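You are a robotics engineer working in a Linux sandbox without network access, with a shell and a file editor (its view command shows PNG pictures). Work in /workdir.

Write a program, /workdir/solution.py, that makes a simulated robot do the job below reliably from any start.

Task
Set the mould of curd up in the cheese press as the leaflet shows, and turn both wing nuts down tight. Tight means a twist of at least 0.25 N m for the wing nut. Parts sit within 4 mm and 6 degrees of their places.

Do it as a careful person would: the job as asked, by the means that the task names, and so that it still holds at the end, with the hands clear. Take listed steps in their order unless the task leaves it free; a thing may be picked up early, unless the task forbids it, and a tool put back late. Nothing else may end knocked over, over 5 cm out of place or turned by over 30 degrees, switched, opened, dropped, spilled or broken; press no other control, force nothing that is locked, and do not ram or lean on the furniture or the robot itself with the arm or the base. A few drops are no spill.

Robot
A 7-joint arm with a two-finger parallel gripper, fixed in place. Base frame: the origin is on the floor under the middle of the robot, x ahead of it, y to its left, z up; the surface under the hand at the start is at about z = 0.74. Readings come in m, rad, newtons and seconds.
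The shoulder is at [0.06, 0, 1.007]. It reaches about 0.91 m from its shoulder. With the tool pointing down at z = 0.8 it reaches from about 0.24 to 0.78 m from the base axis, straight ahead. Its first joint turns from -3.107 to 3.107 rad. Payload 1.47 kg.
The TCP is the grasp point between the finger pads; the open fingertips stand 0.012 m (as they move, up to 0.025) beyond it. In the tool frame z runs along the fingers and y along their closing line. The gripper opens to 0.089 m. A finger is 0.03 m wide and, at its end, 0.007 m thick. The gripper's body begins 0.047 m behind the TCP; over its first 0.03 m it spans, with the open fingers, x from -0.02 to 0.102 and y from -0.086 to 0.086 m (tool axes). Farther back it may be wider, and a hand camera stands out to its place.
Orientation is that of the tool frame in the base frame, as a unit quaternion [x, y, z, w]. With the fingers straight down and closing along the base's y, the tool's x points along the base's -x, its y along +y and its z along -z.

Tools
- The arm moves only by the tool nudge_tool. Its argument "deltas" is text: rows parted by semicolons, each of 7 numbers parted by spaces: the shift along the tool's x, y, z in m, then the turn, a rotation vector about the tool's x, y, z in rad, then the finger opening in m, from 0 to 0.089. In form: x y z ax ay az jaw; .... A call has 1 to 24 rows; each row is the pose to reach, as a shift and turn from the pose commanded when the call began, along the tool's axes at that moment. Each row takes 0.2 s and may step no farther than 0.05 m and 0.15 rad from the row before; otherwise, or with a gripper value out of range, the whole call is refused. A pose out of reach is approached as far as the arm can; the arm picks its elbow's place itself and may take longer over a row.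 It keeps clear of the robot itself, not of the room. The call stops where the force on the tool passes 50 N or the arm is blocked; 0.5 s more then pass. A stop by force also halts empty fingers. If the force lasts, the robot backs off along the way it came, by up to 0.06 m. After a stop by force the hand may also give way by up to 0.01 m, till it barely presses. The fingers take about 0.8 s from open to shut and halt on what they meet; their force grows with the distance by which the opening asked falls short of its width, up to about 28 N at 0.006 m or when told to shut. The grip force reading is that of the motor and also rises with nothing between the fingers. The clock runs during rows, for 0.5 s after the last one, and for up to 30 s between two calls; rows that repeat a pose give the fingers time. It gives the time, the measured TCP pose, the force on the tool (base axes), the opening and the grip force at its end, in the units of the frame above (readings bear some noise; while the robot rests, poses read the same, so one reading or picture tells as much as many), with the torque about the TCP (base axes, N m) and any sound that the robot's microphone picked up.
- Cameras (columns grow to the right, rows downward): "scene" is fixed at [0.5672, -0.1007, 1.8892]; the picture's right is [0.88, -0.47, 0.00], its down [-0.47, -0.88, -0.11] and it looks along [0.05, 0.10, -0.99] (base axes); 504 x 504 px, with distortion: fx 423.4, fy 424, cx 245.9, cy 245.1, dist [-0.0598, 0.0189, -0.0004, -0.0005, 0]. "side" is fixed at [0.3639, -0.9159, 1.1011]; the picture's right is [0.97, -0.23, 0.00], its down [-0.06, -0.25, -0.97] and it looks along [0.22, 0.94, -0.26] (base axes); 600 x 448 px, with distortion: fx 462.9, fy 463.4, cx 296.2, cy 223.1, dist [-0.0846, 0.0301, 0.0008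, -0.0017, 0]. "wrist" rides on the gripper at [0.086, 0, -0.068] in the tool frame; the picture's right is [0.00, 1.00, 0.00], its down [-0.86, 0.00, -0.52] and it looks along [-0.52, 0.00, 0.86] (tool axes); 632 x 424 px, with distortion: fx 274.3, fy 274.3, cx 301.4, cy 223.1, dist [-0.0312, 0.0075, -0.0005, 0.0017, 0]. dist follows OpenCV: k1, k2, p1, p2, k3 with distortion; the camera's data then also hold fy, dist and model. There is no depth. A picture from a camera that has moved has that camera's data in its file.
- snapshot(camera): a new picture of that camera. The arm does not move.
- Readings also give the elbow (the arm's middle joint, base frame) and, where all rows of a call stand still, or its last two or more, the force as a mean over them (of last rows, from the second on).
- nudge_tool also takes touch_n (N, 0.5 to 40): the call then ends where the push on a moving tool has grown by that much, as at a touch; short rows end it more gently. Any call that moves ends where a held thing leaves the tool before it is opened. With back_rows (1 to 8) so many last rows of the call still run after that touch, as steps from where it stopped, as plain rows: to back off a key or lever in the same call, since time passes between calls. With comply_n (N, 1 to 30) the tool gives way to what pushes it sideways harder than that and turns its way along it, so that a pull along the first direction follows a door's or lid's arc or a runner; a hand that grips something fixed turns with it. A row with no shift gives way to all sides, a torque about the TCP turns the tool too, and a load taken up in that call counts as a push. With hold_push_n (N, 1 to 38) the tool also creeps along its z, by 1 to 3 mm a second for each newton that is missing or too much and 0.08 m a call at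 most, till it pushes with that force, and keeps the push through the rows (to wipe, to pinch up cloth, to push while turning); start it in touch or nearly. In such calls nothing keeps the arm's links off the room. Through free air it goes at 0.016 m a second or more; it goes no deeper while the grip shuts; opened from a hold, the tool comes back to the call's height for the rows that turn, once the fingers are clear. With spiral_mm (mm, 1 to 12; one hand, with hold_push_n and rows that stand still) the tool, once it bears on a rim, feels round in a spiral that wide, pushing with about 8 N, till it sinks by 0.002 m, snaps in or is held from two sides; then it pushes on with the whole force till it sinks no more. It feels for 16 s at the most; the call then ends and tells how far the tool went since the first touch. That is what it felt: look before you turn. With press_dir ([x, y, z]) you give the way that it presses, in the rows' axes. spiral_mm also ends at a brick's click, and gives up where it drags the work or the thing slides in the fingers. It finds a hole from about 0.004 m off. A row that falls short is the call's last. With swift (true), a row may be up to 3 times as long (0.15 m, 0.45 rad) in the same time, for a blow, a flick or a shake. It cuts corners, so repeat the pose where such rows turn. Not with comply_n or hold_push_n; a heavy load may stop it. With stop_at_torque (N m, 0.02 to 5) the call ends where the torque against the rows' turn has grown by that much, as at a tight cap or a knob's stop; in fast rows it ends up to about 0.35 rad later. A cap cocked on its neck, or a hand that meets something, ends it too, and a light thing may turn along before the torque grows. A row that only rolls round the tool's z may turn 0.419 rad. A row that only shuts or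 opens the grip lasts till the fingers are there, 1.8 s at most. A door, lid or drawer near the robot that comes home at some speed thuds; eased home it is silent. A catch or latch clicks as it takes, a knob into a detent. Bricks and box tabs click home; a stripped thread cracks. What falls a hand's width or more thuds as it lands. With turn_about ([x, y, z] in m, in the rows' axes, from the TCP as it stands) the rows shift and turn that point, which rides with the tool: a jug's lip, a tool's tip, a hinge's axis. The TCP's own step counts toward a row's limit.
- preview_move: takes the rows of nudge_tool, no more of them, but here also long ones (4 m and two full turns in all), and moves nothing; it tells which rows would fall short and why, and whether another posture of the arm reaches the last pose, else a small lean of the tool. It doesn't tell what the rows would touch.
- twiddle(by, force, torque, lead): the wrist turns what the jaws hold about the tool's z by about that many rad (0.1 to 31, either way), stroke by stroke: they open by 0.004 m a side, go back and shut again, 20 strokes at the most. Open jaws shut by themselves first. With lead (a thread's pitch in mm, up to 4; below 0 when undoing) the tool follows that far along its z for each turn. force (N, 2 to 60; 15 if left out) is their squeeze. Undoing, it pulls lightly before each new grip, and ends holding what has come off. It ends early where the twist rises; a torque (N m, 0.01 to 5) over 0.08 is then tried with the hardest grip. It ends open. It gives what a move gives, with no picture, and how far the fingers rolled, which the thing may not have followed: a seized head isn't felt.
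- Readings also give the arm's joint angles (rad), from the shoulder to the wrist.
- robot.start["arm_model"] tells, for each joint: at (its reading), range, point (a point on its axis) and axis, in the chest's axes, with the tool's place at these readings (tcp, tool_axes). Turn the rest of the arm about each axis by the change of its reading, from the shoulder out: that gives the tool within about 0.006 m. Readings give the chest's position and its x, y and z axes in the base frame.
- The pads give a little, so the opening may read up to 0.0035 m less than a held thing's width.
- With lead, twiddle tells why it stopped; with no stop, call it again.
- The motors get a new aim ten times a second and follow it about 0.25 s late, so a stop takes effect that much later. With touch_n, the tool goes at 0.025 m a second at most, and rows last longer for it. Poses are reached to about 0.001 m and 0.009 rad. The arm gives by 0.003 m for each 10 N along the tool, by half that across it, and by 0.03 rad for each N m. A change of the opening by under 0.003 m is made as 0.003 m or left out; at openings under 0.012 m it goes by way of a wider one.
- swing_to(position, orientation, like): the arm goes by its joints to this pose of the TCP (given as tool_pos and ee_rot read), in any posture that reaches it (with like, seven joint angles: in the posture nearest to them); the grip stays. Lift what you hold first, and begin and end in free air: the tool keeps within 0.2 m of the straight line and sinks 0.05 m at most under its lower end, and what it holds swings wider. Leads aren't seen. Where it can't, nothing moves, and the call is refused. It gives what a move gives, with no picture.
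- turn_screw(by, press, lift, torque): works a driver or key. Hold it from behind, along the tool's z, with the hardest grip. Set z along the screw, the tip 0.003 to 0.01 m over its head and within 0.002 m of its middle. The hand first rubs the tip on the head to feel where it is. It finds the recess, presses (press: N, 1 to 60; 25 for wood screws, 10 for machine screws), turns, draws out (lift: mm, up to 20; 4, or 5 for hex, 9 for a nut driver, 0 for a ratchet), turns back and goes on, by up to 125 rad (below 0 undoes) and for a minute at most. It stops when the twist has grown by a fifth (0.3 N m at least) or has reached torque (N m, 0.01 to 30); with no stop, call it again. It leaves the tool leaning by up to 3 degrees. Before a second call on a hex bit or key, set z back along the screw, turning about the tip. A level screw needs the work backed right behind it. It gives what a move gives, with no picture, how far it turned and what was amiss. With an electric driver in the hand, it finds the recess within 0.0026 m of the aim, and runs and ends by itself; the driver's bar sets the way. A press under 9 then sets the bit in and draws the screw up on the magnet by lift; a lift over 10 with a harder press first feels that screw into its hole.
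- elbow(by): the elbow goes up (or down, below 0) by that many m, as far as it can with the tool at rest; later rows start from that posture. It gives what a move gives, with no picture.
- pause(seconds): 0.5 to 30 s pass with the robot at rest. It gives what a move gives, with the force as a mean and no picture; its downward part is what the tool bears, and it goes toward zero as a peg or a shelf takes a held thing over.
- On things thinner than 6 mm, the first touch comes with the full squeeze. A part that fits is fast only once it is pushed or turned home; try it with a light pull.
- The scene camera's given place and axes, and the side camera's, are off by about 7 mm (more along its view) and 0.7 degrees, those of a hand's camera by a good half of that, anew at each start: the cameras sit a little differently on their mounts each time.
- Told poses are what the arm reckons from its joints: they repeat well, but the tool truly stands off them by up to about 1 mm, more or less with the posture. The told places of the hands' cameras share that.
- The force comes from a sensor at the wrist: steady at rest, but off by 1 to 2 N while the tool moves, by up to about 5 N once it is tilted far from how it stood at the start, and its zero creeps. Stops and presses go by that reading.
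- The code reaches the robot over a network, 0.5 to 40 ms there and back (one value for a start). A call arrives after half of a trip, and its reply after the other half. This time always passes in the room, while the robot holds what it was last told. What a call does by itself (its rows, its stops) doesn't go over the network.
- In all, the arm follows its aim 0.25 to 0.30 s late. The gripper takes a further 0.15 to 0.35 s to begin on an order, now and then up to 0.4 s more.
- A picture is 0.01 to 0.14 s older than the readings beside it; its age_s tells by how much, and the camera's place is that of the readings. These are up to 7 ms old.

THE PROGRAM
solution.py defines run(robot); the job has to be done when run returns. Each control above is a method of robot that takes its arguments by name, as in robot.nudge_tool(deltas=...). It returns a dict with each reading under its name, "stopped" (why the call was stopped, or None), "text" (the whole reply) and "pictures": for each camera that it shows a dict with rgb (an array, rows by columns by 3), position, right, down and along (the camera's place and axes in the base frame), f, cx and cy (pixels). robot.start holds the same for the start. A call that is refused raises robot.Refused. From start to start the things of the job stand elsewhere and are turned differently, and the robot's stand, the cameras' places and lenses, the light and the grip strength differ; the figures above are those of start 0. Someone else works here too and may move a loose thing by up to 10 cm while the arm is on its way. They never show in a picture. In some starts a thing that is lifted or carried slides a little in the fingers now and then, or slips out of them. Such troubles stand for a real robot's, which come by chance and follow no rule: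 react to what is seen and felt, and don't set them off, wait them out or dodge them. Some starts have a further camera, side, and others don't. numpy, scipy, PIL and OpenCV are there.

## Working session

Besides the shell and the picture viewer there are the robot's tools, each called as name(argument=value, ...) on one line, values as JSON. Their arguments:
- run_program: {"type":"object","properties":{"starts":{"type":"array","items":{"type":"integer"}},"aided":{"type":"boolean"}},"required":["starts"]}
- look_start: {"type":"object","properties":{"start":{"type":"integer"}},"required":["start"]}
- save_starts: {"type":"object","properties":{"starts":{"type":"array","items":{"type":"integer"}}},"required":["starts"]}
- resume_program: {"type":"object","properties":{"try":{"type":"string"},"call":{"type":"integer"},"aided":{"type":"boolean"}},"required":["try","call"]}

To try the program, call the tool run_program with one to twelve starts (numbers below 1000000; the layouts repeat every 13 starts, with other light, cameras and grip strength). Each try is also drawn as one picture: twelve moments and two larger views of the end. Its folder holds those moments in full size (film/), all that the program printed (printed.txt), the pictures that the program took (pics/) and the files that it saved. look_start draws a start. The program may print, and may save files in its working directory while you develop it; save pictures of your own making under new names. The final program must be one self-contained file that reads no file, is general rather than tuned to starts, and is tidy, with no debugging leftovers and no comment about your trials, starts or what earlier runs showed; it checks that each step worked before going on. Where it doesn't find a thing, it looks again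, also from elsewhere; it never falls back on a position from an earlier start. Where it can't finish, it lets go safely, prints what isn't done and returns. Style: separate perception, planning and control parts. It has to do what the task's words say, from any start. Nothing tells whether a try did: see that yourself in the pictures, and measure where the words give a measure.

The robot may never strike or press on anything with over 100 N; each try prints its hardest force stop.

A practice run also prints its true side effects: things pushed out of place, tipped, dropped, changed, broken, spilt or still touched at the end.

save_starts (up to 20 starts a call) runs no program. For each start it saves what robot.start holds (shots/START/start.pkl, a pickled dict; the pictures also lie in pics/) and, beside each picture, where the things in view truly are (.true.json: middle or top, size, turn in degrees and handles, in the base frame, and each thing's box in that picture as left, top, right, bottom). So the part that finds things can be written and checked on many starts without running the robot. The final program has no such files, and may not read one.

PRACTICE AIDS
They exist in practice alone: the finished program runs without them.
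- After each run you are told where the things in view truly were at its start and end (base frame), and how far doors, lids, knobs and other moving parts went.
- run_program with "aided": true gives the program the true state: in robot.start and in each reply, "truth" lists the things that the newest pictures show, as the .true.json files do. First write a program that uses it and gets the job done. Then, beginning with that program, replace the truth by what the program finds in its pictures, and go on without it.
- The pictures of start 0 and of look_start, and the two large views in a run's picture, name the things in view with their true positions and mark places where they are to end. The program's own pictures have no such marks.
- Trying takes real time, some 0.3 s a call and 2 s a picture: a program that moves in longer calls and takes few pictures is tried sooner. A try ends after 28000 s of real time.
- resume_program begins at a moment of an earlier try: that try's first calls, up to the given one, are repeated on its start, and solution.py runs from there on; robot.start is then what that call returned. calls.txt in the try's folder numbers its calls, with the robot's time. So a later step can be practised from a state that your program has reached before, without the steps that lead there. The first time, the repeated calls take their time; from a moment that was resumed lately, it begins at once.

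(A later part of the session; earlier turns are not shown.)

```bash
cd /workdir/dev; cat src/42_steps.py src/50_arm.py
```

```text
@dataclass(eq=False)
class Step:
    """A step of the leaflet. Heights are those of the part's foot over the table."""
    shape: Shape
    at: tuple                   # its place, in the frame of the press
    height: float
    mouth: float = ROD_TOP      # the height at which it enters what guides it
    guide: "Step" = None        # the step whose part guides it, if the press itself does not
    part: Thing = None          # once it is seated

    @property
    def entry(self):
        return self.mouth - self.height

    def seat(self, press):
        """The pose in which the part is to end: with its guide, but as near its true place as that allows."""
        seat = press.pose @ pose((*self.at, self.height))
        if self.guide:
            off = (self.guide.part.place - seat[:3, 3])[:2]
            seat[:2, 3] += unit(off) * max(length(off) - 0.5 * MM, 0)
        return seat

    def met_by(self, thing, press):
        off = inverse(self.seat(press)) @ thing.pose
        turned = thing.shape.period and abs(wrap(yaw_of(off), thing.shape.period))
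        return length(off[:3, 3]) < 3.2 * MM and turned < 4 * DEG


def leaflet_steps():
    def upon(guide, shape, rise):
        return Step(shape, (0, 0), guide.height + rise, guide.height + guide.shape.height, guide)

    steps = [Step(CUP, (0, RECESS_Y), RECESS_FLOOR, PLATE_TOP), Step(TRAY, (0, 0), PLINTH_TOP, PLINTH_RIM)]
    for shape, rise in (MOULD, TRAY_FLOOR), (FOLLOWER, CURD_TOP), (BLOCK, FOLLOWER_DISC):
        steps.append(upon(steps[-1], shape, rise))
    for shape in BAR, SPRING, BAR, WASHER, NUT:
        height = steps[-1].height + steps[-1].shape.height
        steps += [Step(shape, (x, 0), height) for x in ((0,) if shape is BAR else both(ROD_X))]
    return steps


@dataclass
class Grip:
    """The ways in which a standing part may be held to bring it to its seat."""
    width: float
    lowest: float               # the height of the fingertips over the part's foot
    bite: float                 # the length over which the pads bear on it
    tilts: tuple                # of the hand, in degrees, the best first
    spots: tuple = ()           # (x, y, azimuth) on the part; none if it is round
    play: float = 0.008         # the room beside each open finger
    leans: tuple = (0,)         # sideways, in degrees; the closing pads then tip the part along

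    @property
    def opening(self):
        return min(self.width + 2 * self.play, WIDE_OPEN)

    def hold(self, x, y, azimuth, tilt):
        """The pose of the held part in the tool's frame."""
        height = self.lowest + PAD_HALF * np.sin(tilt) + self.bite / 2 * np.cos(tilt)
        pads = tool_pose((x, y, height), azimuth, tilt)
        return inverse(pads @ pose((0, 0, self.bite / 2 - finger_reach(self.width))))

    def tool(self, hold, part_pose, turn, lean=0.0):
        pads = pose((0, 0, finger_reach(self.width) - self.bite / 2))
        return part_pose @ pose(turn=turn * UP) @ inverse(hold) @ pads @ pose(turn=(lean, 0, 0)) @ inverse(pads)


GRIPS = {
    CUP: Grip(0.0445, 0.008, 0.02, (0, 15, 30)),
    TRAY: Grip(0.024, 0.001, 0.012, (15, 25, 35, 5), [(0, -0.0695, np.pi / 2)]),
    MOULD: Grip(0.082, 0.032, 0.026, (30, 38, 45, 52, 20)),
    FOLLOWER: Grip(0.018, 0.0145, 0.016, (10, 0, 18), play=0.007),
    BLOCK: Grip(0.05, 0.026, 0.018, (15, 25, 5)),
    BAR: Grip(0.034, 0.002, 0.012, (0, 10, 20), [(0.025, 0, 0), (0.018, 0, 0)]),
    SPRING: Grip(0.0225, 0.018, 0.018, (20, 30, 10, 0)),
    WASHER: Grip(0.03, 0.001, 0.006, (0, 5, 10), play=0.006),
    NUT: Grip(0.021, 0.003, 0.012, (0,), [(0, 0, 0)], leans=(0, 3, -3, 6, -6)),
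}


@dataclass
class Pinch:
    """A way to hold a part that lies in any way, only to put it down again."""
    width: float
    at: tuple                   # the point between the pads
    line: tuple = None          # along which they close; none if any line across its axis will do

    def closing(self, part_pose, wanted):
        """The line along which the pads can close that is nearest to the wanted one."""
        axis = part_pose[:3, 2]
        line = part_pose[:3, :3] @ self.line if self.line else unit(wanted - (wanted @ axis) * axis)
        return line * np.sign(line @ wanted)

    def hold(self, part_pose, tool):
        """The part's pose in the tool's frame once the closing pads have set it straight."""
        hold = inverse(tool) @ part_pose @ pose(self.at)
        across = np.array([0, 1.0, 0])
        return moved(hold, turn=cross(self.closing(hold, across), across)) @ inverse(pose(self.at))


def _round(diameter, heights, end_to_end=None):
    ends = [Pinch(end_to_end, (0, 0, end_to_end / 2), (0, 0, 1))] if end_to_end else []
    return [Pinch(diameter, (0, 0, height)) for height in heights] + ends


# For each part: the lean, in degrees, from which it falls back on its foot, and its pinches.
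PINCHES = {
    CUP: (30, _round(0.0445, (0.012, 0.022), 0.033)),
    TRAY: (40, [Pinch(0.024, (0, -0.0695, 0.009), (1, 0, 0)), Pinch(0.003, (0, 0.0505, 0.013), (0, 1, 0)),
                *(Pinch(0.003, (x, 0, 0.013), (1, 0, 0)) for x in both(0.0545))]),
    MOULD: (22, _round(0.082, (0.036, 0.052), 0.072)),
    FOLLOWER: (50, _round(0.018, (0.025,)) + _round(0.074, (0.007,))),
    BLOCK: (22, _round(0.05, (0.014, 0.034), 0.048)),
    BAR: (25, [Pinch(width, (x, 0, 0.008), line) for x in (0, -0.04, 0.04)
               for width, line in ((0.034, (0, 1, 0)), (0.016, (0, 0, 1)))]),
    SPRING: (12, _round(0.0225, (0.013, 0.027), 0.04)),
    WASHER: (55, _round(0.03, (0.004,), 0.008)),
    NUT: (33, [Pinch(0.021, (0, 0, 0.008), (0, 1, 0)), Pinch(0.051, (0, 0, 0.019), (1, 0, 0)),
               Pinch(0.022, (0, 0, 0.011), (0, 0, 1))]),
}


@dataclass
class Grasp:
    tool: np.ndarray            # where the hand takes the part
    hold: np.ndarray            # the part in the tool's frame
    width: float
    opening: float
    seat_turn: float = None     # of the hand about the part at its seat; none if it cannot be seated so


class Planner:
    """Chooses how to take the parts up and where to put them aside."""
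    HOVER = 0.025               # the height of a part over its mouth while it is lined up
    ASIDE_TILTS = np.arange(-25, 66) * DEG
    MOST_SKEW = 24 * DEG

    def __init__(self, pilot):
        self.pilot, self.reach, self.scene = pilot, pilot.reach, pilot.scene
        self.failed = []        # the poses at which the hand did not get hold of a part

    def _doubt(self, tool):
        return 0.4 * sum(alike(tool, failed, 0.012, 0.35) for failed in self.failed)

    def over(self, thing, tool, width):
        """How far the hand has to rise from a grasp to have its fingertips well over the thing."""
        return thing.skin[:, 2].max() - apply(tool, finger_reach(width) * UP)[2] + 0.04

    def _merit(self, tool, entry, rise, gap, things):
        """How well the hand gets down to a pose from above it; minus infinity if it cannot."""
        comfort = self.reach.comfort(tool, entry)
        room = self.pilot.room_above(tool, gap, things, rise) if comfort > -np.inf else 0
        return room + comfort - self._doubt(tool) if room > 0.4 else -np.inf

    def grasp(self, thing, step):
        """The best way to take a standing part and to bring it down to its seat, if there is one."""
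        grip, seat, others = GRIPS[thing.shape], step.seat(self.scene.press), self.scene.things(but=thing)
        turns = np.arange(0, 2 * np.pi - 0.01, thing.shape.period or 15 * DEG)
        takes = list(product(turns, np.array(grip.leans) * DEG))
        rise = thing.shape.height - grip.lowest + 0.04
        best, best_merit = None, -np.inf
        for rank, (tilt, spot) in enumerate(product(grip.tilts, grip.spots or [(0, 0, 0)])):
            hold = grip.hold(*spot, tilt * DEG)
            taking = [self._merit(grip.tool(hold, thing.pose, turn, lean), rise, rise, grip.opening, others)
                      - 4 * abs(lean) for turn, lean in takes]
            putting = [self._merit(grip.tool(hold, seat, turn), step.entry, max(step.entry + self.HOVER, rise),
                                   grip.opening, others) for turn in turns]
            merit = max(taking) + max(putting) - 0.1 * rank
            if merit > best_merit and max(taking) > 0:
                tool = grip.tool(hold, thing.pose, *takes[np.argmax(taking)])
                best, best_merit = Grasp(tool, hold, grip.width, grip.opening, turns[np.argmax(putting)]), merit
        return best

    def _put_down(self, shape, hold):
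        """The hand's tilt at which a held part will stand, or else lie; and how surely it then stands."""
        leans = shape.lean(hold[0, 2] * np.sin(self.ASIDE_TILTS) - hold[2, 2] * np.cos(self.ASIDE_TILTS))
        sure = max(1 - leans.min() / (PINCHES[shape][0] * DEG), 0)
        merits = -leans if sure else -np.abs(leans - np.pi / 2) - 0.1 * np.abs(self.ASIDE_TILTS)
        return self.ASIDE_TILTS[merits.argmax()], sure

    def _pinches(self, thing):
        """All ways to pinch a part with the fingers side by side, each with its merit so far."""
        for pinch in PINCHES[thing.shape][1]:
            across = thing.pose[:3, :3] @ pinch.line if pinch.line else cross(UP, thing.pose[:3, 2])
            for azimuth, tilt in product(np.arctan2(across[1], across[0]) + np.arange(24) * 15 * DEG,
                                         np.array([-28, -15, 0, 15, 30, 45, 58]) * DEG):
                pads = tool_pose(apply(thing.pose, pinch.at), azimuth, tilt)
                skew = np.arccos(min(pinch.closing(thing.pose, pads[:3, 1]) @ pads[:3, 1], 1))
                if skew > self.MOST_SKEW or (comfort := self.reach.comfort(pads, 0.04)) == -np.inf:
                    continue
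                sure = self._put_down(thing.shape, pinch.hold(thing.pose, pads))[1]
                merit = comfort + 1.2 * (sure > 0) + 0.3 * sure - 1.2 * skew - 0.15 * abs(tilt)
                merit += 5 * (pads[:3, 3] - thing.middle) @ (pads[:3, 0] + UP) * (thing.shape is not BAR)
                opening = min(pinch.width + 0.012 + 0.05 * np.sin(skew), WIDE_OPEN)
                for aside, depth in product((0, -6, 6, -11, 11), (12, 8, 5, 2.5)):
                    tool = pads @ pose((aside * MM, 0, depth * MM - finger_reach(pinch.width)))
                    yield (merit - (aside / 15) ** 2 - 2 / depth - self._doubt(tool),
                           Grasp(tool, pinch.hold(thing.pose, tool), pinch.width, opening))

    def pinch(self, thing):
        """The best way to take up a part that has fallen or stands awkwardly, if there is one."""
        others, best, best_merit = self.scene.things(but=thing), None, -np.inf
        for merit, grasp in sorted(self._pinches(thing), key=lambda pair: -pair[0]):
            if merit + 1 <= best_merit:
                break
            if self.pilot.room(grasp.tool, grasp.width, others) > 0.1:
                rise = self.over(thing, grasp.tool, grasp.width)
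                room = self.pilot.room_above(grasp.tool, grasp.opening, others, rise)
                if room > max(0.3, best_merit - merit) and self.pilot.room_above(grasp.tool, grasp.opening, [thing], rise) > 0.1:
                    best, best_merit = grasp, merit + room
        return best

    def _free_spots(self, near):
        """Places on the table that lie apart from one another, the freest first."""
        grid = np.array([self.reach.place(bearing, radius, self.scene.table)
                         for radius in np.arange(0.36, 0.64, 0.03) for bearing in np.arange(-1, 1, 0.03 / radius)])
        grid = grid[[self.scene.on_table(spot) for spot in grid]]
        free = np.min([thing.distance(grid + 4 * MM * UP) for thing in self.scene.things()], axis=0)
        spots = []
        for spot in grid[np.argsort(0.1 * length(grid - near) - np.minimum(free, 0.09))]:
            if all(length(spot - other) > 0.04 for other in spots):
                spots.append(spot)
        return spots[:30]

    def aside(self, load, opening, near):
        """The tool's pose that puts the load down where, and turned so that, it is easily taken up."""
        things, (tilt, stands) = self.scene.things(), self._put_down(load.shape, load.pose)
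        best, best_merit = None, -np.inf
        for (rank, spot), roll in product(enumerate(self._free_spots(near)), np.arange(-120, 121, 30) * DEG):
            bearing = self.reach.bearing(spot)
            tool = tool_pose(spot, bearing + roll, tilt) @ pose(-load.middle)
            tool = raised(tool, spot[2] - apply(tool, load.skin)[:, 2].min())
            part = Thing(load.shape, tool @ load.pose)
            merit = self.reach.comfort(tool, 0.05) + min(self.reach.bend(tool), 0.6) - 0.02 * rank
            merit += min(part.pose[:3, 1 if stands else 2] @ heading(bearing), 0.5) * (0.1 if stands else 1)
            if merit + 2 > best_merit:
                free = min(thing.distance(part.skin[::3]).min() for thing in things)
                room = self.pilot.room_above(tool, opening, things, 0.06) if free > 0.008 else 0
                if room > 0.5 and merit + room + min(free / 0.05, 1) > best_merit:
                    best, best_merit = tool, merit + room + min(free / 0.05, 1)
        return best


# ======================================================================================
# Control: moves
# ======================================================================================

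class Mishap(Exception):
    """A step has gone wrong and may be tried again."""


class Failure(Exception):
    """The job cannot be finished."""


class Arm:
    """Moves the tool to poses in the base frame and keeps the newest readings."""
    MOST_ROWS = 24

    def __init__(self, robot):
        self.robot, self.reach = robot, Reach(robot.start)
        self.opening = WIDE_OPEN
        self._note(robot.start)

    def _note(self, reply, aim=None):
        """Takes a call's readings. The aim is the commanded pose, from which rows count."""
        self.tool = pose(reply["tool_pos"], Rotation.from_quat(reply["ee_rot"]).as_rotvec())
        self.force, self.moment = np.array(reply["force"]), np.array(reply["moment"])
        self.gap, self.joints = reply["finger_gap"], np.array(reply["joint angles"])
        stopped = reply["stopped"]
        if aim is not None and not stopped and not alike(self.tool, aim, 0.006, 0.03):
            stopped = "it fell short"
        self.aim = self.tool if aim is None or stopped else aim
        return stopped

    def _call(self, control, **arguments):
        try:
            return control(**arguments)
        except self.robot.Refused as refusal:
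            raise Mishap(f"the robot refused a move ({refusal})") from refusal

    def follow(self, poses, **options):
        """Goes through the poses, one row each. Gives the reason if it was stopped."""
        for first in range(0, len(poses), self.MOST_ROWS):
            targets = poses[first:first + self.MOST_ROWS]
            steps = [inverse(self.aim) @ target for target in targets]
            rows = [[*step[:3, 3], *turn_of(step), self.opening] for step in steps]
            text = "; ".join(" ".join(f"{value:.5f}" for value in row) for row in rows)
            if stopped := self._note(self._call(self.robot.nudge_tool, deltas=text, **options), targets[-1]):
                return stopped
        return None

    def go(self, *waypoints, stride=0.032, turn=0.12, **options):
        if stopped := self.follow(self.reach.through(self.aim, waypoints, stride, turn), **options):
            raise Mishap(f"the arm was stopped on its way ({stopped})")

    def settle(self, target):
        """Goes to a pose nearby as exactly as the joints allow."""
        if not alike(self.aim, target, 0.1 * MM, 0.001):
            self.go(target, stride=0.01)
        for _ in range(3):
            if not alike(self.tool, target, 0.5 * MM, 0.005):
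                miss = inverse(target) @ self.tool
                self.aim = target @ pose(miss[:3, 3] / 2, turn_of(miss) / 2)
                self.follow([target])

    def lower(self, stages, force):
        """Goes straight down by (depth, stride) stages. Tells whether it met something."""
        poses, depth = [], 0.0
        for end, stride in stages:
            if end > depth:
                poses += [raised(self.aim, -way) for way in spaced(depth, end, stride)[1:]]
                depth = end
        return self.follow(poses, touch_n=force) is not None

    def lift(self, height, stride=0.015, **options):
        return self.follow([raised(self.aim, way) for way in spaced(0, height, stride)[1:]], **options)

    def bear_down(self, poses, force, **options):
        """Goes through the poses while it pushes down with the force."""
        self.follow(poses, hold_push_n=force, press_dir=(-self.aim[2, :3]).tolist(), **options)
        self.count_from_here()

    def count_from_here(self):
        """Takes the measured height for the commanded one, which a push has changed."""
        self.aim = raised(self.aim, self.tool[2, 3] - self.aim[2, 3])

    def set_jaws(self, opening):
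        if opening != self.opening:
            self.opening = opening
            self.follow([self.aim])

    def swing(self, target):
        """Goes to a pose in free air by the joints, and ends with the elbow up."""
        like = [self.reach.bearing(target[:3, 3]), 0.3, 0, 1.6, 0, 1.2, -self.reach.attitude(target)[1]]
        self._note(self._call(self.robot.swing_to, position=target[:3, 3].tolist(), like=list(map(float, like)),
                              orientation=Rotation.from_matrix(target[:3, :3]).as_quat().tolist()))

    def winding(self):
        """How far the upper arm and the forearm are turned about their own length; 1 is far."""
        return max(abs(self.joints[2]), abs(self.joints[4]) / 1.2)

    def picture(self):
        return Picture(self.robot.snapshot(camera="wrist")["pictures"]["wrist"], self.tool, self.gap)


class Hand:
    """The arm among the things: it takes clear ways and knows what it holds."""

    def __init__(self, arm, scene):
        self.arm, self.scene, self.pilot = arm, scene, Pilot(arm.reach, scene)
        self.load = None        # the held thing, in the tool's frame

    def held(self):
        """The held thing in the base frame."""
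        return Thing(self.load.shape, self.arm.tool @ self.load.pose)

    def holds(self):
        return self.load is not None and self.arm.gap > self.arm.opening + 1.5 * MM

    def travel(self, target):
        way = self.pilot.path(self.arm.aim, self.arm.reach.within(target), self.arm.gap, self.load)
        if way is None:
            raise Mishap("there is no clear way for the hand")
        self.arm.go(*way)

    def rise(self, least, force):
        """Goes straight up till the hand and its load are clear. Tells whether nothing held it back."""
        height = max(self.pilot.clearing(self.arm.tool, self.arm.gap, self.load), least)
        return self.arm.lift(height, stride=5 * MM, touch_n=force) is None

    def overview(self, bearing, height=0.35):
        """A pose above all things."""
        return tool_pose(self.arm.reach.place(bearing, 0.87 - height, self.scene.table + height), bearing, 25 * DEG)

    def unwind(self, limit=1.0):
        """Brings the arm back to its plain posture, high in the air, if it is wound up beyond the limit."""
        if self.arm.winding() < limit:
            return False
        high = self.overview(self.arm.reach.bearing(self.arm.tool[:3, 3]), 0.45)
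        self.travel(moved(self.arm.aim, (high - self.arm.aim)[:3, 3]))
        self.arm.swing(high if self.load is None else self.arm.tool)
        return True
```

```bash
cd /workdir/dev; cat src/60_skills.py src/70_job.py
```

```text
# ======================================================================================
# Control: skills
# ======================================================================================

class Scout:
    """Moves the camera about to find the things."""
    LARGE = {BOARD: 1, TRAY: 1, BAR: 2, MOULD: 1, FOLLOWER: 1, BLOCK: 1, CUP: 1, LEAFLET: 1}
    SMALL = {WASHER: 2, NUT: 2, SPRING: 2}

    def __init__(self, hand):
        self.hand, self.arm, self.scene, self.eye = hand, hand.arm, hand.scene, hand.scene.eye
        self.middle = self.arm.reach.place(0.1, 0.54, self.scene.table)

    def survey(self):
        self.arm.lift(max(self.scene.table + 0.36 - self.arm.tool[2, 3], 0.0), stride=0.03)
        wide = self._sweep((-28, 8, 40))
        self.eye.align_on_fingers(wide)
        if not self._take_stock(wide):
            self._take_stock(wide + self._sweep((-50, -10, 25, 60)))
        if not self.scene.press:
            raise Failure("the press is nowhere to be seen")
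        for board in self.scene.stock(BOARD):
            close = [self.look_at(board.place, 0.16)]
            for shape, count in self.SMALL.items():
                self.scene.discover(shape, close, board.place, 0.2, count)

    def _sweep(self, degrees):
        first, *rest = sorted(np.array(degrees) * DEG, reverse=bool(self.arm.tool[1, 3] > 0))
        self.arm.swing(self.hand.overview(first))
        pictures = [self.arm.picture()]
        for bearing in rest:
            self.arm.go(self.hand.overview(bearing))
            pictures.append(self.arm.picture())
        return pictures

    def _take_stock(self, wide):
        """Finds the press and the large things. Tells whether none is missing."""
        if not self.scene.press and not self._find_press(wide):
            return False
        for shape, count in self.LARGE.items():
            self.scene.discover(shape, wide, self.middle, 0.6, count)
        return all(len(self.scene.stock(shape)) == count for shape, count in self.LARGE.items())

    def _find_press(self, wide):
        """Finds the press, and with it how the camera sits on the hand."""
        fits = self.eye.search(PRESS, wide, self.middle, 0.4)
        if not fits or best_of(fits).share < 0.2:
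            return False
        rough, close = best_of(fits).pose, []
        for azimuth in self.arm.reach.bearing(rough[:3, 3]) + np.array([100, 0, -100]) * DEG:
            self.arm.go(self.arm.reach.within(tool_pose(apply(rough, (0, -0.03, 0.3)), azimuth)))
            close.append(self.arm.picture())
        fit = self.eye.calibrate(rough, wide + close)
        if fit.share >= Scene.SURE:
            self.scene.press, self.scene.table = Thing(PRESS, fit.pose), fit.pose[2, 3]
        return fit.share >= Scene.SURE

    def look_at(self, place, height):
        """A picture of a place with the fingers so high over the table, or as much higher as they must be."""
        self.hand.travel(self.hand.pilot.viewpoint(place, self.scene.table + height, self.arm.gap))
        return self.arm.picture()

    def close_ups(self, place):
        """Pictures of a place from three sides."""
        turn = pose(place, self.arm.reach.bearing(place) * UP)
        return [self.look_at(spot, place[2] - self.scene.table + 0.09)
                for spot in apply(turn, [(0.02, -0.07, 0), (-0.07, 0, 0), (0.02, 0.07, 0)])]

    def find(self, shape):
        """Looks for one more such thing: where one was last seen, round about, then all over the table."""
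        scene, reach = self.scene, self.arm.reach
        near = scene.last_seen.get(shape, self.middle)
        around = [near + 0.12 * heading(reach.bearing(near) + turn) for turn in np.array([60, 180, 300]) * DEG]
        farther = [reach.place(bearing, radius, scene.table) for radius in (0.42, 0.68)
                   for bearing in spaced(-0.85, 0.95, 0.25 / radius)]
        rejected = []
        for spot in [near, *around, *sorted(farther, key=lambda spot: length(spot - near))]:
            self.hand.unwind()
            self.hand.travel(self.hand.pilot.viewpoint(spot, scene.table + 0.18, WIDE_OPEN))
            self.arm.set_jaws(WIDE_OPEN)
            picture = self.arm.picture()
            places = [place for place in scene.suspects(shape, picture, spot)
                      if sum(length(place - other) < 0.03 for other in rejected) < 2]
            for place in places[:2]:
                if scene.examine(shape, self.close_ups(place), place):
                    scene.refresh(picture)
                    return
                rejected.append(place)
        raise Failure(f"a {shape.name} is nowhere to be seen")

    def check_press(self, picture):
        """Makes sure where the press is; if the picture does not show it, from above. Tells whether it did."""
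        held = [self.hand.held()] if self.hand.load else []
        if self.scene.confirm_press(picture, held):
            return True
        picture = self.look_at(apply(self.scene.press.pose, (0, -0.1, 0)), 0.3)
        if not self.scene.follow_press([picture], held and [self.hand.held()]):
            raise Mishap("the press is not to be seen where it was")
        return False

    def check_seat(self, step, pictures=None):
        """Looks whether the step's part sits in its place, and notes what it sees."""
        scene, part = self.scene, Thing(step.shape, step.seat(self.scene.press))
        if pictures is None:
            pictures = self.close_ups(part.middle)
            scene.follow_press(pictures)
        if step.part:
            scene.forget(step.part)
        seen = scene.confirm(part, pictures, Scene.LIKELY if step.part else Scene.SURE)
        step.part = part if seen and step.met_by(part, scene.press) else None
        if seen:
            (scene.seated if step.part else scene.loose).append(part)


class Fitter:
    """Picks the parts up and puts them in their places."""
    SLACK = 0.003               # how far a seated part's height may seem to be off
    PEG = 0.028                 # the lift that takes a part off a peg

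    def __init__(self, hand, scout):
        self.hand, self.scout = hand, scout
        self.arm, self.scene, self.planner = hand.arm, hand.scene, Planner(hand.pilot)
        self.grasp = None

    def fetch(self, step):
        """Takes up a part for the step. Tells whether it is held so that it can be seated."""
        seat = step.seat(self.scene.press)
        thing = min(self.scene.stock(step.shape),
                    key=lambda thing: (not thing.fallen, length((thing.pose - seat)[:2, 3])))
        self.grasp = None
        try:
            self._approach(thing, step)
            self._take(thing)
        except Mishap:
            self.scene.forget(thing)
            self.planner.failed += [self.grasp.tool] if self.grasp else []
            raise
        if not self.hand.rise(self.PEG, force=15):
            raise Mishap(f"the {thing.shape.name} did not come up")
        if self.grasp.seat_turn is None:
            self.set_aside()
        return self.hand.load is not None

    def _approach(self, thing, step):
        """Brings the open hand over a thing, and follows it if it has been moved."""
        for attempt in range(5):
            grasp = (not thing.fallen and self.planner.grasp(thing, step)) or self.planner.pinch(thing)
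            if grasp is None:
                raise Mishap(f"there is no way to grip the {thing.shape.name}")
            hover = raised(grasp.tool, self.planner.over(thing, grasp.tool, grasp.width))
            self.arm.set_jaws(min(grasp.opening, self.arm.opening))
            self.hand.travel(hover)
            if not attempt and self.hand.unwind(1.6):
                self.hand.travel(hover)
            self.arm.set_jaws(grasp.opening)
            planned, picture = thing.pose, self.arm.picture()
            self.scene.refresh(picture)
            if not self.scene.confirm(thing, [picture]):
                raise Mishap(f"the {thing.shape.name} was no longer where it had been")
            if thing.fallen and alike(planned, thing.pose, 0.003, 0.15):
                thing.pose = planned
            if alike(planned, thing.pose, 0.006, 0.15):
                grasp.tool = thing.pose @ inverse(planned) @ grasp.tool
                self.grasp = grasp
                return
        raise Mishap(f"the {thing.shape.name} does not stay in its place")

    def _take(self, thing):
        """Goes down over the thing, closes the fingers on it and measures how it is held."""
        arm, scene, grasp = self.arm, self.scene, self.grasp
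        depth, planned = self.planner.over(thing, grasp.tool, grasp.width) - 0.025, thing.pose
        arm.settle(raised(grasp.tool, depth))
        arm.lower([(depth - 0.005, 5 * MM), (depth, MM)], force=6)
        if not alike(arm.tool, grasp.tool, 2.5 * MM, 0.03):
            raise Mishap(f"the fingers met something at the {thing.shape.name}")
        if not thing.fallen:
            arm.settle(grasp.tool)
            if not scene.confirm(thing, [arm.picture()]) or not alike(planned, thing.pose, 0.004, 0.15):
                raise Mishap(f"the {thing.shape.name} was not between the fingers")
        arm.set_jaws(max(grasp.width - (0.014 if thing.fallen else 0.008), 0))
        if not arm.opening + 2 * MM < arm.gap < grasp.width + (0.008 if thing.fallen else 0.002):
            raise Mishap(f"the fingers did not close on the {thing.shape.name}")
        thing.pose = grasp.tool @ grasp.hold
        if not thing.fallen:
            scene.confirm(thing, [arm.picture()])
        self.hand.load = Thing(thing.shape, inverse(arm.tool) @ thing.pose)
        scene.forget(thing)

    def line_up(self, step, turn):
        """Brings the held part to just over the mouth of its seat."""
        def aim(height):
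            seat = raised(step.seat(self.scene.press), step.entry + height)
            return seat @ pose(turn=turn * UP) @ inverse(self.hand.load.pose)

        for _ in range(2):
            self.hand.travel(aim(self.planner.HOVER))
            picture = self.arm.picture()
            self.scene.follow_slide(self.hand.load, picture)
            if self.scout.check_press(picture) and alike(self.arm.tool, aim(self.planner.HOVER), 0.015, 0.1):
                break
        else:
            self.hand.travel(aim(self.planner.HOVER))
        self.arm.go(aim(3 * MM), stride=5 * MM, touch_n=6)
        self.arm.settle(aim(3 * MM))

    def seat(self, step):
        """Lowers the held part into its seat, feeling for the mouth if it catches there, and lets go."""
        arm, scene = self.arm, self.scene
        self.line_up(step, self.grasp.seat_turn)
        beyond = 0.5 * MM if step.mouth == ROD_TOP else self.SLACK + 2 * MM

        def above():
            return self.hand.held().place[2] - scene.table - step.height

        for _ in range(4):
            arm.lower([(min(8 * MM, above()), MM), (above() - self.SLACK, 4 * MM), (above() + beyond, MM)], force=4)
            if not self.hand.holds() or above() < self.SLACK / 2:
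                break
            if above() > max(self.SLACK, step.entry - 4 * MM):
                arm.bear_down([arm.aim] * 3, 3, spiral_mm=3)
        if not self.hand.holds() or abs(above()) > self.SLACK:
            raise Mishap(f"the {step.shape.name} did not go down to its seat")
        step.part = Thing(step.shape, step.seat(scene.press))
        scene.seated.append(step.part)
        self._release()
        picture = arm.picture()
        scene.confirm_press(picture)
        plain = scene.confirm(step.part, [picture]) and step.met_by(step.part, scene.press)
        if not plain:
            self.scout.check_seat(step)
        if not step.part:
            raise Mishap(f"the {step.shape.name} does not sit in its place")

    def _release(self):
        """Lets go of the held thing and lifts the hand off it."""
        height = self.planner.over(self.hand.held(), self.arm.tool, self.grasp.width)
        self.arm.set_jaws(self.grasp.opening)
        self.hand.load = None
        self.arm.lift(height)

    def set_aside(self):
        """Puts the held thing down on a free place of the table, upright if it can."""
        target = self.planner.aside(self.hand.load, self.grasp.opening, self.arm.tool[:3, 3])
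        if target is None:
            raise Failure(f"there is no room to put the {self.hand.load.shape.name} down")
        self.hand.travel(raised(target, 0.03))
        self.arm.lower([(0.022, 4 * MM), (0.036, MM)], force=3)
        self.scene.forget(self.hand.held())
        self._release()

    def back_off(self):
        """After a mishap, frees the hand and lifts it clear. Tells whether it had lost what it held."""
        arm, hand = self.arm, self.hand
        lost = hand.load is not None and not hand.holds()
        if hand.holds() and hand.rise(5 * MM, force=20):
            hand.unwind(1.6)
            self.set_aside()
            return False
        if hand.load:
            self.scene.forget(hand.held())
            hand.load = None
        arm.set_jaws(max(arm.opening, min(arm.gap + 0.012, WIDE_OPEN)))
        hand.rise(0.02, force=20)
        return lost


class Tightener:
    """Starts the wing nuts on their rods and turns them down, half a turn at a stroke."""
    PITCH = 1.5 * MM
    TIGHT = 0.35                # N m, with a margin over what is asked for
    WIDE = 0.064                # the opening at which the fingers pass the wings
    BRISK, GENTLE = 0.14, 0.07  # the roll in one row

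    def __init__(self, fitter):
        self.fitter, self.hand, self.arm, self.scene = fitter, fitter.hand, fitter.arm, fitter.scene
        self.hold = GRIPS[NUT].hold(0, 0, 0, 0)
        self.felt = np.zeros(3)     # how far the rods are felt to stand from where they are seen

    def start(self, step):
        """Puts the held nut on its rod, turns it till it has taken the thread, and runs it down."""
        arm = self.arm
        for attempt in range(3):
            seat = step.seat(self.scene.press)
            self.fitter.line_up(step, arm.reach.bearing(seat[:3, 3]) + np.pi / 2 - yaw_of(seat))
            idle = arm.force[2]
            if not arm.lower([(0.011, 0.5 * MM)], force=4) or not self.hand.holds():
                break
            if attempt:
                arm.bear_down([arm.aim] * 3, 3, spiral_mm=2)
            arm.bear_down([arm.aim @ pose(turn=roll * UP) for roll in spaced(0, np.pi, self.BRISK)[1:]], 3)
            nut = self.hand.held()
            if self.hand.holds() and self._stands_pull(idle):
                step.part, self.hand.load = nut, None
                self.scene.seated.append(nut)
                arm.set_jaws(self.WIDE)
                arm.count_from_here()
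                while nut.place[2] - seat[2, 3] > self.PITCH / 2 and self._stroke(step, self.BRISK) < self.TIGHT / 2:
                    pass
                arm.lift(0.03)
                return
        raise Mishap("the wing nut did not take the thread")

    def _stands_pull(self, idle):
        """Pulls a little at a time. Tells whether the nut holds the hand back."""
        height = self.arm.tool[2, 3]
        for _ in range(7):
            self.arm.follow([raised(self.arm.aim, 0.8 * MM)] * 3)
            if self.arm.tool[2, 3] - height > 2.5 * MM:
                break
            if self.arm.force[2] < idle - 2:
                self.arm.follow([raised(self.arm.aim, -0.8 * MM)])
                return True
        return False

    def _tool(self, step, roll, height=0.0):
        place = apply(self.scene.press.pose, (*step.at, 0)) + self.felt
        place[2] = step.part.place[2] + height
        return pose(place, (self.arm.reach.bearing(place) + roll) * UP) @ inverse(self.hold)

    def _roll(self, step):
        """The roll, far back, at which the wings lie between the fingers."""
        return wrap(yaw_of(step.part.pose) - self.arm.reach.bearing(step.part.place) - 0.83, np.pi) + 0.83

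    def _stroke(self, step, pace):
        """Takes a new grip on the hub and turns it. Gives the twist that it stood at the end."""
        arm, nut, first = self.arm, step.part, self._roll(step)
        rolls = spaced(arm.reach.attitude(arm.aim)[1], first, self.BRISK)[1:]
        if arm.follow([self._tool(step, roll) for roll in rolls]):
            raise Mishap("the fingers met the wing nut")
        idle_force, idle = arm.force, arm.moment[2]
        arm.set_jaws(GRIPS[NUT].width - 0.008)
        if abs(arm.gap - GRIPS[NUT].width) > 0.004:
            raise Mishap("the fingers did not close on the wing nut's hub")
        lead = self.PITCH / (2 * np.pi)
        rolls = [first - 0.01, first - 0.03, *spaced(first - 0.06, -np.pi / 2, pace * 1.06)]
        for rows in np.array_split(rolls, -(-len(rolls) // arm.MOST_ROWS)):
            rise = max(self.TIGHT - 0.05 - (arm.moment[2] - idle), 0.1)
            if arm.follow([self._tool(step, roll, (roll - first) * lead) for roll in rows], stop_at_torque=rise):
                self._lean_on(idle)
                break
        else:
            self.felt += np.clip(0.15 * MM * (arm.force - idle_force), -0.6 * MM, 0.6 * MM) * [1, 1, 0]
        twist, turned = arm.moment[2] - idle, first - arm.reach.attitude(arm.tool)[1]
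        nut.pose = moved(nut.pose, -turned * lead * UP, -turned * UP)
        arm.set_jaws(self.WIDE)
        return twist

    def _lean_on(self, idle):
        """Raises the twist little by little, at rest, till it is as great as is wanted."""
        for _ in range(8):
            if self.arm.moment[2] - idle < self.TIGHT:
                self.arm.follow([self.arm.aim @ pose(turn=0.007 * UP)] * 3)

    def _visit(self, step):
        """Looks how a nut stands, then turns it on. Tells whether it is tight, and whether it was so before."""
        arm = self.arm
        self.hand.travel(self._tool(step, self._roll(step), 0.035))
        arm.set_jaws(self.WIDE)
        picture = arm.picture()
        if not self.fitter.scout.check_press(picture):
            self.hand.travel(self._tool(step, self._roll(step), 0.035))
            picture = arm.picture()
        self.scene.follow_turn(step.part, picture)
        arm.go(self._tool(step, self._roll(step), 0.03))
        arm.go(self._tool(step, self._roll(step)), stride=5 * MM, touch_n=6)
        height = step.part.place[2]
        tight = any(self._stroke(step, self.GENTLE) >= self.TIGHT for _ in range(2))
        arm.lift(0.035)
        return tight, tight and height - step.part.place[2] < self.PITCH / 8

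    def tighten(self, steps):
        """Turns the nuts by turns, till one is found still tight after the other has been made so."""
        other_tight = False
        for visit in range(24):
            tight, was_tight = self._visit(steps[visit % 2])
            if was_tight and other_tight:
                return
            other_tight = tight
        raise Failure("the wing nuts do not get tight")


# ======================================================================================
# Control: the job
# ======================================================================================

class Job:
    TABLE = 0.74                # roughly; it is measured along with the press
    MOST_MISHAPS = 30
    MOST_HANDLINGS = 14         # of parts for one step

    def __init__(self, robot):
        self.scene = Scene(Eye(), self.TABLE)
        self.hand = Hand(Arm(robot), self.scene)
        self.scout = Scout(self.hand)
        self.fitter = Fitter(self.hand, self.scout)
        self.tightener = Tightener(self.fitter)
        self.steps = leaflet_steps()
        self.handlings = Counter()
        self.tight = False

    def open_steps(self):
        return [step for step in self.steps if not step.part]

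    def advance(self):
        """Does the first open step, or brings a part for it into a better position."""
        steps = self.open_steps()
        for shape, count in Counter(step.shape for step in steps).items():
            while len(self.scene.stock(shape)) < count:
                self.scout.find(shape)
        self.handlings[steps[0]] += 1
        if self.handlings[steps[0]] > self.MOST_HANDLINGS:
            raise Failure(f"the {steps[0].shape.name} could not be brought to its seat")
        self.hand.unwind()
        if self.fitter.fetch(steps[0]):
            (self.tightener.start if steps[0].shape is NUT else self.fitter.seat)(steps[0])

    def recover(self):
        """Frees the hand. If a part has fallen near the press, looks what has become of the seats."""
        fell_from = self.hand.load and self.hand.held().middle
        if self.fitter.back_off() and length((fell_from - self.scene.press.place)[:2]) < 0.2:
            current = self.open_steps()[0]
            for step in self.steps[:2] if current.shape in (TRAY, MOULD) else ():
                if step.part:
                    self.scout.check_seat(step)
            near = length((fell_from - apply(self.scene.press.pose, (*current.at, 0)))[:2]) < 0.04
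            if near and current is self.open_steps()[0] and current.shape is not NUT:
                self.scout.check_seat(current)

    def work(self):
        """Does all that is still to be done."""
        if not self.scene.press:
            self.scout.survey()
        while self.open_steps():
            self.advance()
        if not self.tight:
            self.tightener.tighten([step for step in self.steps if step.shape is NUT])
            self.tight = True
        self.hand.travel(self.hand.overview(self.hand.arm.reach.bearing(self.scene.press.place), 0.42))

    def finish(self):
        for mishaps in range(self.MOST_MISHAPS):
            try:
                if mishaps:
                    self.recover()
                return self.work()
            except Mishap as mishap:
                print(f"Trying again: {mishap}.")
        raise Failure("too much went wrong")

    def give_up(self, reason):
        """Lets go safely and tells what is not done."""
        try:
            self.fitter.back_off()
        except (Mishap, Failure) as trouble:
            print(f"The hand could not be cleared: {trouble}.")
        missing = [f"{step.shape.name} not seated" for step in self.open_steps()]
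        print(f"Not done, since {reason}: {', '.join(missing + ['wing nuts not tight'] * (not self.tight))}.")


def run(robot):
    job = Job(robot)
    try:
        job.finish()
        print("The press is set up and both wing nuts are tight.")
    except Failure as failure:
        job.give_up(failure)
```

```bash
cd /workdir/dev; cat dbg.py build.sh ed.py ev.sh cl.sh mkres.py
```

```text
# ---------------- debugging hooks (dev only) ----------------
import pickle as _pk, time as _tm, traceback as _tb, os as _os
np.set_printoptions(precision=1, suppress=True, linewidth=200)
_LOG=[]; _PICS=[]; _S={'n':0,'truth':None,'t0':_tm.time(),'w':None,'v':0,'shares':[]}
def _log(*a):
    with open('log.txt','a') as f: f.write(f"[{_S['n']}] "+' '.join(str(x) for x in a)+'\n')
def _p(M): return f"{M[:3,3]*1e3} r{turn_of(M)/DEG}"
_TN={'cheese press base':'press','cheese mould':'mould','mould follower':'follower','press spring':'spring','thrust washer':'washer'}
def _terr(shape,P):
    T=[t for t in (_S['truth'] or []) if _TN.get(t['name'],t['name'])==shape.name and 'centre' in t]
    if not T: return ''
    c=apply(P,(shape.bounds.low+shape.bounds.high)/2)
    t=min(T,key=lambda t:length(c-t['centre']))
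    return f" err{(c-t['centre'])*1e3}"+(f" yaw {wrap(yaw_of(P)-t['yaw']*DEG,shape.period)/DEG:.1f}" if shape.period and 'yaw' in t else '')+(f" TILT {t['tilt']}" if t.get('tilt') else '')
class _Robot:
    def __init__(s,r): s._r=r; s.start=r.start; s.Refused=r.Refused
    def __getattr__(s,name):
        def f(**k):
            _S['n']+=1
            if _S['n']>_S.get('limit',1300): raise TimeoutError
            try: o=getattr(s._r,name)(**k)
            except s._r.Refused as e: _log('REFUSED',name,e,str(k)[:200]); raise
            if name=='snapshot':
                _S['truth']=o.get('truth'); w=_S['w'].hand
                d=dict(o['pictures'][k['camera']]); d['rgb']=cv2.imencode('.jpg',d['rgb'],[cv2.IMWRITE_JPEG_QUALITY,98,cv2.IMWRITE_JPEG_SAMPLING_FACTOR,cv2.IMWRITE_JPEG_SAMPLING_FACTOR_444])[1]
                _PICS.append(dict(n=_S['n'],data=d,tool=w.arm.tool,gap=w.arm.gap,truth=o.get('truth'),corr=w.scene.eye.correction,camera=k['camera'],
                    stack=[x.name for x in _tb.extract_stack()[-9:-2] if x.name!='f'],step=_S.get('step'),table=w.scene.table,seated=len(w.scene.seated),
                    things=[(t.shape.name,t.pose.copy(),t.fallen) for t in w.scene.things()],load=w.load and (w.load.shape.name,w.load.pose.copy())))
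                _log('pic',len(_PICS)-1,('LOAD'+_terr(w.load.shape,w.held().pose)) if w.load else '')
            else:
                d=k.get('deltas','').split(';'); kk=' '.join(f'{a[:5]}={b:.2g}' for a,b in k.items() if a not in('deltas','position','orientation','like','press_dir'))
                snd=[l for l in o['text'].split('\n') if 'sound' in l.lower() or 'heard' in l.lower()]
                _log('   ',name[:5],len(d),kk,'->',np.array(o['tool_pos'])*1e3,'F',np.array(o['force']),'M',np.array(o['moment'])*100,'gap',round(o['finger_gap']*1e3,1),'t',round(o['clock']),
                     'J',np.array(o['joint angles']),('STOP '+o['stopped'][:60]) if o['stopped'] else '',*snd)
                if 'spiral_mm' in k or _S['v']: _log('      TEXT',o['text'][:_S['v'] or 200].replace('\n',' | '))
            return o
        return f
def _wrap(cls,name,after=None,before=None):
    if not hasattr(cls,name): return
    g=getattr(cls,name)
    def f(self,*a,**k):
        b=before(self,*a,**k) if before else None
        t=_tm.process_time(); r=g(self,*a,**k)
        if after:
            try: after(self,r,b,_tm.process_time()-t,*a,**k)
            except Exception as e: _log('hook',name,repr(e))
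        return r
    setattr(cls,name,f)
def _sh(n): return ' '.join(f'{x:.2f}' for x in _S['shares'][-n:])
def _share(s,r,b,t,*a,**k): _S['shares']=_S['shares'][-20:]+[r.share]
_wrap(Job,'__init__',before=lambda s,r:_S.update(w=s))
_wrap(Eye,'measure',after=_share); _wrap(Eye,'in_hand',after=_share)
_wrap(Eye,'calibrate',after=lambda s,r,b,t,*a:_log('calibrate',_p(s.correction),round(r.share,2),_terr(PRESS,r.pose)))
_wrap(Scene,'follow_slide',before=lambda s,l,p:l.pose.copy(),after=lambda s,r,b,t,l,p:_log('SLID' if (l.pose!=b).any() else 'in_hand',l.shape.name,(l.pose-b)[:3,3]*1e3,turn_of(l.pose@inverse(b))/DEG,_sh(5),_terr(l.shape,p.tool@l.pose)))
_wrap(Scene,'follow_turn',before=lambda s,l,p:l.pose.copy(),after=lambda s,r,b,t,l,p:_log('turn',r,round(wrap(yaw_of(l.pose)-yaw_of(b),np.pi)/DEG),round(max(_S['shares'][-16:]),2),_terr(l.shape,l.pose)))
_wrap(Scene,'discover',after=lambda s,r,b,t,shape,*a,**k:_log('discover',shape.name,[f'{x.place*1e3}{_terr(shape,x.pose)}' for x in s.stock(shape)],f'{t:.1f}s'))
_wrap(Scene,'confirm',before=lambda s,th,*a,**k:th.pose.copy(),after=lambda s,r,b,t,th,*a,**k:(len(a)<2 or not r) and _log('confirm' if r else 'UNSEEN',th.shape.name,_sh(2),'d',(th.pose-b)[:3,3]*1e3,_terr(th.shape,th.pose)))
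for _n in('confirm_press','follow_press'): _wrap(Scene,_n,before=lambda s,*a:s.press.pose.copy(),after=lambda s,r,b,t,*a,n=_n:_log(n if r else n.upper(),_sh(2),'d',(s.press.pose-b)[:3,3]*1e3,f'{wrap(yaw_of(s.press.pose)-yaw_of(b))/DEG:.2f}',_terr(PRESS,s.press.pose)))
_wrap(Scene,'refresh',before=lambda s,*a,**k:{t:t.place.copy() for t in s.loose},after=lambda s,r,b,t,*a,**k:[_log('MOVED',x.shape.name,(x.place-b[x])*1e3,_terr(x.shape,x.pose)) for x in s.loose if x in b and length(x.place-b[x])>0.006])
_wrap(Scene,'suspects',after=lambda s,r,b,t,shape,*a:_log('SUSPECTS',[(x*1e3).round() for x in r[:3]],'true',[(x['centre'],x.get('tilt')) for x in _S['truth'] or [] if _TN.get(x['name'],x['name'])==shape.name],f'{t:.0f}s'))
_wrap(Scene,'examine',after=lambda s,r,b,t,shape,*a:_log('EXAMINE pic',len(_PICS)-1,r and f'fallen {r.fallen} lean {r.lean/DEG:.0f} {r.middle*1e3}'+_terr(shape,r.pose),_sh(3),f'{t:.0f}s'))
def _att(s,tool): return f"tilt {np.arcsin(tool[2,0])/DEG:.0f} roll {s.reach.attitude(tool)[1]:.1f} bend {s.reach.bend(tool):.1f} spare {s.reach.spare(tool)*1e3:.0f}"
_wrap(Planner,'grasp',after=lambda s,r,b,t,th,*a:_log('grasp',th.shape.name,r and _att(s,r.tool),f'{t:.1f}s'))
_wrap(Planner,'pinch',after=lambda s,r,b,t,th,*a:_log('PINCH',th.shape.name,r and (_att(s,r.tool),r.width,np.round(s._put_down(th.shape,r.hold),2).tolist(),apply(r.hold,th.shape.middle)*1e3),f'{t:.1f}s'))
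_wrap(Planner,'aside',after=lambda s,r,b,t,l,*a:_log('ASIDE',r is not None and (_att(s,r),r[:3,3]*1e3,round(Thing(l.shape,r@l.pose).lean/DEG)),f'{t:.1f}s'))
_wrap(Pilot,'path',after=lambda s,r,b,t,st,en,gap,load=None:_log('path',r and (len(r),round(max(x[2,3] for x in r),3)),f'{t:.1f}s'))
_wrap(Tightener,'_stroke',after=lambda s,r,b,t,st,*a:_log('stroke',st.at[0],'twist',r and round(r,2),'z',round((st.part.place[2]+0.0135)*1e3,1),s.felt*1e3))
_wrap(Scout,'find',before=lambda s,shape:_log('FIND',shape.name,s.scene.last_seen.get(shape,np.zeros(3))*1e3))
_wrap(Scout,'check_seat',after=lambda s,r,b,t,st,*a:_log('CHECK_SEAT',st.shape.name,bool(st.part)))
_wrap(Hand,'unwind',after=lambda s,r,b,t,*a:r and _log('UNWOUND',s.arm.joints))
def _state(j):
    w=j.hand
    return dict(n=_S['n'],corr=w.scene.eye.correction,table=w.scene.table,press=w.scene.press.pose,loose=[(t.shape.name,t.pose,t.fallen) for t in w.scene.loose],
                parts=[x.part and x.part.pose for x in j.steps],opening=w.arm.opening,footing=list(w.scene.footing),last={k.name:v for k,v in w.scene.last_seen.items()})
_STATES=[]
def _begin(s,*a):
    j=_S['w']; _S['step']=(j.open_steps() or j.steps[-1:])[0].shape.name
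    _log('=====',_S['step'] if s is j else 'tighten',round(_tm.time()-_S['t0'])); _STATES.append(_state(j))
_wrap(Job,'advance',before=_begin); _wrap(Tightener,'tighten',before=_begin)
_wrap(Fitter,'seat',after=lambda s,r,b,t,st:_log('seated',st.shape.name,_p(inverse(s.scene.press.pose)@st.part.pose)))
_SH={s.name:s for s in (PRESS,LEAFLET,BOARD,CUP,TRAY,MOULD,FOLLOWER,BLOCK,BAR,SPRING,WASHER,NUT)}
def _restore(robot,path,n):
    st=_pk.loads(path)
    j=Job(robot); w=j.hand; w.scene.eye.correction=st['corr']; w.scene.table=st['table']; w.scene.press=Thing(PRESS,st['press']); w.arm.opening=st['opening']
    w.scene.loose=[Thing(_SH[a],*b) for a,*b in st['loose']]; w.scene.footing=st['footing']; _S['n']=n; w.scene.last_seen={_SH[k]:v for k,v in st['last'].items()}
    for x,p in zip(j.steps,st['parts']):
        if p is not None: x.part=Thing(x.shape,p); w.scene.seated.append(x.part)
    return j
_mi=Mishap.__init__
Mishap.__init__=lambda s,*a:(_log('MISHAP',*a),_mi(s,*a))[1]
Failure.__init__=lambda s,*a:(_log('FAILURE',*a),_mi(s,*a))[1]
_run=run
def run(robot):
    try: _run(_Robot(robot))
    except Exception as e: _log(_tb.format_exc()); print('EXC',repr(e))
    finally:
        _log('cpu',round(_tm.process_time()),'real',round(_tm.time()-_S['t0'])); _pk.dump((_PICS,_STATES),open('rec.pkl','wb'))
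#!/bin/bash
# build.sh [extra files...]: concatenates src into ../solution.py and sol.py
cd /workdir/dev; cat src/*.py > sol.py; cat src/*.py "$@" > ../solution.py
def sub(f,a,b):
    f=f if '/' in f or f.endswith('.py') else __import__('glob').glob(f'/workdir/dev/src/{f}_*.py')[0]
    s=open(f).read(); assert a in s,(f,a); open(f,'w').write(s.replace(a,b))
#!/bin/bash
# ev.sh prefix [width]: the notable events of a batch
for d in /workdir/runs/$1*; do echo "## $(basename $d) $(grep -c '\] seated' $d/log.txt) seated; $(tail -1 $d/log.txt)"; grep -E "${3:-MISHAP|FAILURE|EXAMINE|PINCH|ASIDE|CHECK_SEAT|SLID|_PRESS|Error|hook|REFUSED}" $d/log.txt | sed 's/the arm was stopped on its way//; s/  */ /g; s/stopped in row//; s/array//g' | cut -c1-${2:-130} | head -${4:-14}; done
#!/bin/bash
# cl.sh run from to [width]: log lines between two call numbers
awk -F'[][]' -v a=$2 -v b=$3 '$2>=a && $2<=b' /workdir/runs/${1/s/_start}/log.txt | grep -v '\] pic\|\] path' | sed "${5:-s/ J \[[^]]*\]//}"'; s/stopped in row//; s/ t [0-9]*//; s/  */ /g; s/nudge //; s/: the force on the tool chang.*/ touch/; s/: the torque grew.*/ tq/' | cut -c1-${4:-125}
# mkres.py run call script : builds a solution that resumes at a saved state
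import pickle,sys,subprocess
run,n,script=sys.argv[1],int(sys.argv[2]),sys.argv[3]
import os
p=f'/workdir/runs/{run}/rec.pkl'
st=[x for x in pickle.load(open(p if os.path.exists(p) else f'data/{run}/rec.pkl','rb'))[1] if x['n']==n][-1]
open('/tmp/res.py','w').write(f"\n_ST={pickle.dumps(st)!r}\ndef _run(robot):\n    w=_restore(robot,_ST,{n}); go_on(w,robot)\n"+open(script).read())
subprocess.run(['./build.sh','dbg.py','/tmp/res.py'])
# Notes (dev)
Leaflet order: base; cup in recess; tray on plinth (spout over cup); mould between lugs; follower; block over knob; bar; 2 springs; bar; 2 washers; 2 wing nuts.
Robot = xArm7 + xArm gripper. j7 dead zone when camera points toward the robot (j7=+-pi); j4 stretch at 0.40; j6=0 wrist singular.
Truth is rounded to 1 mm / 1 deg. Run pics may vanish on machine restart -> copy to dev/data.
```

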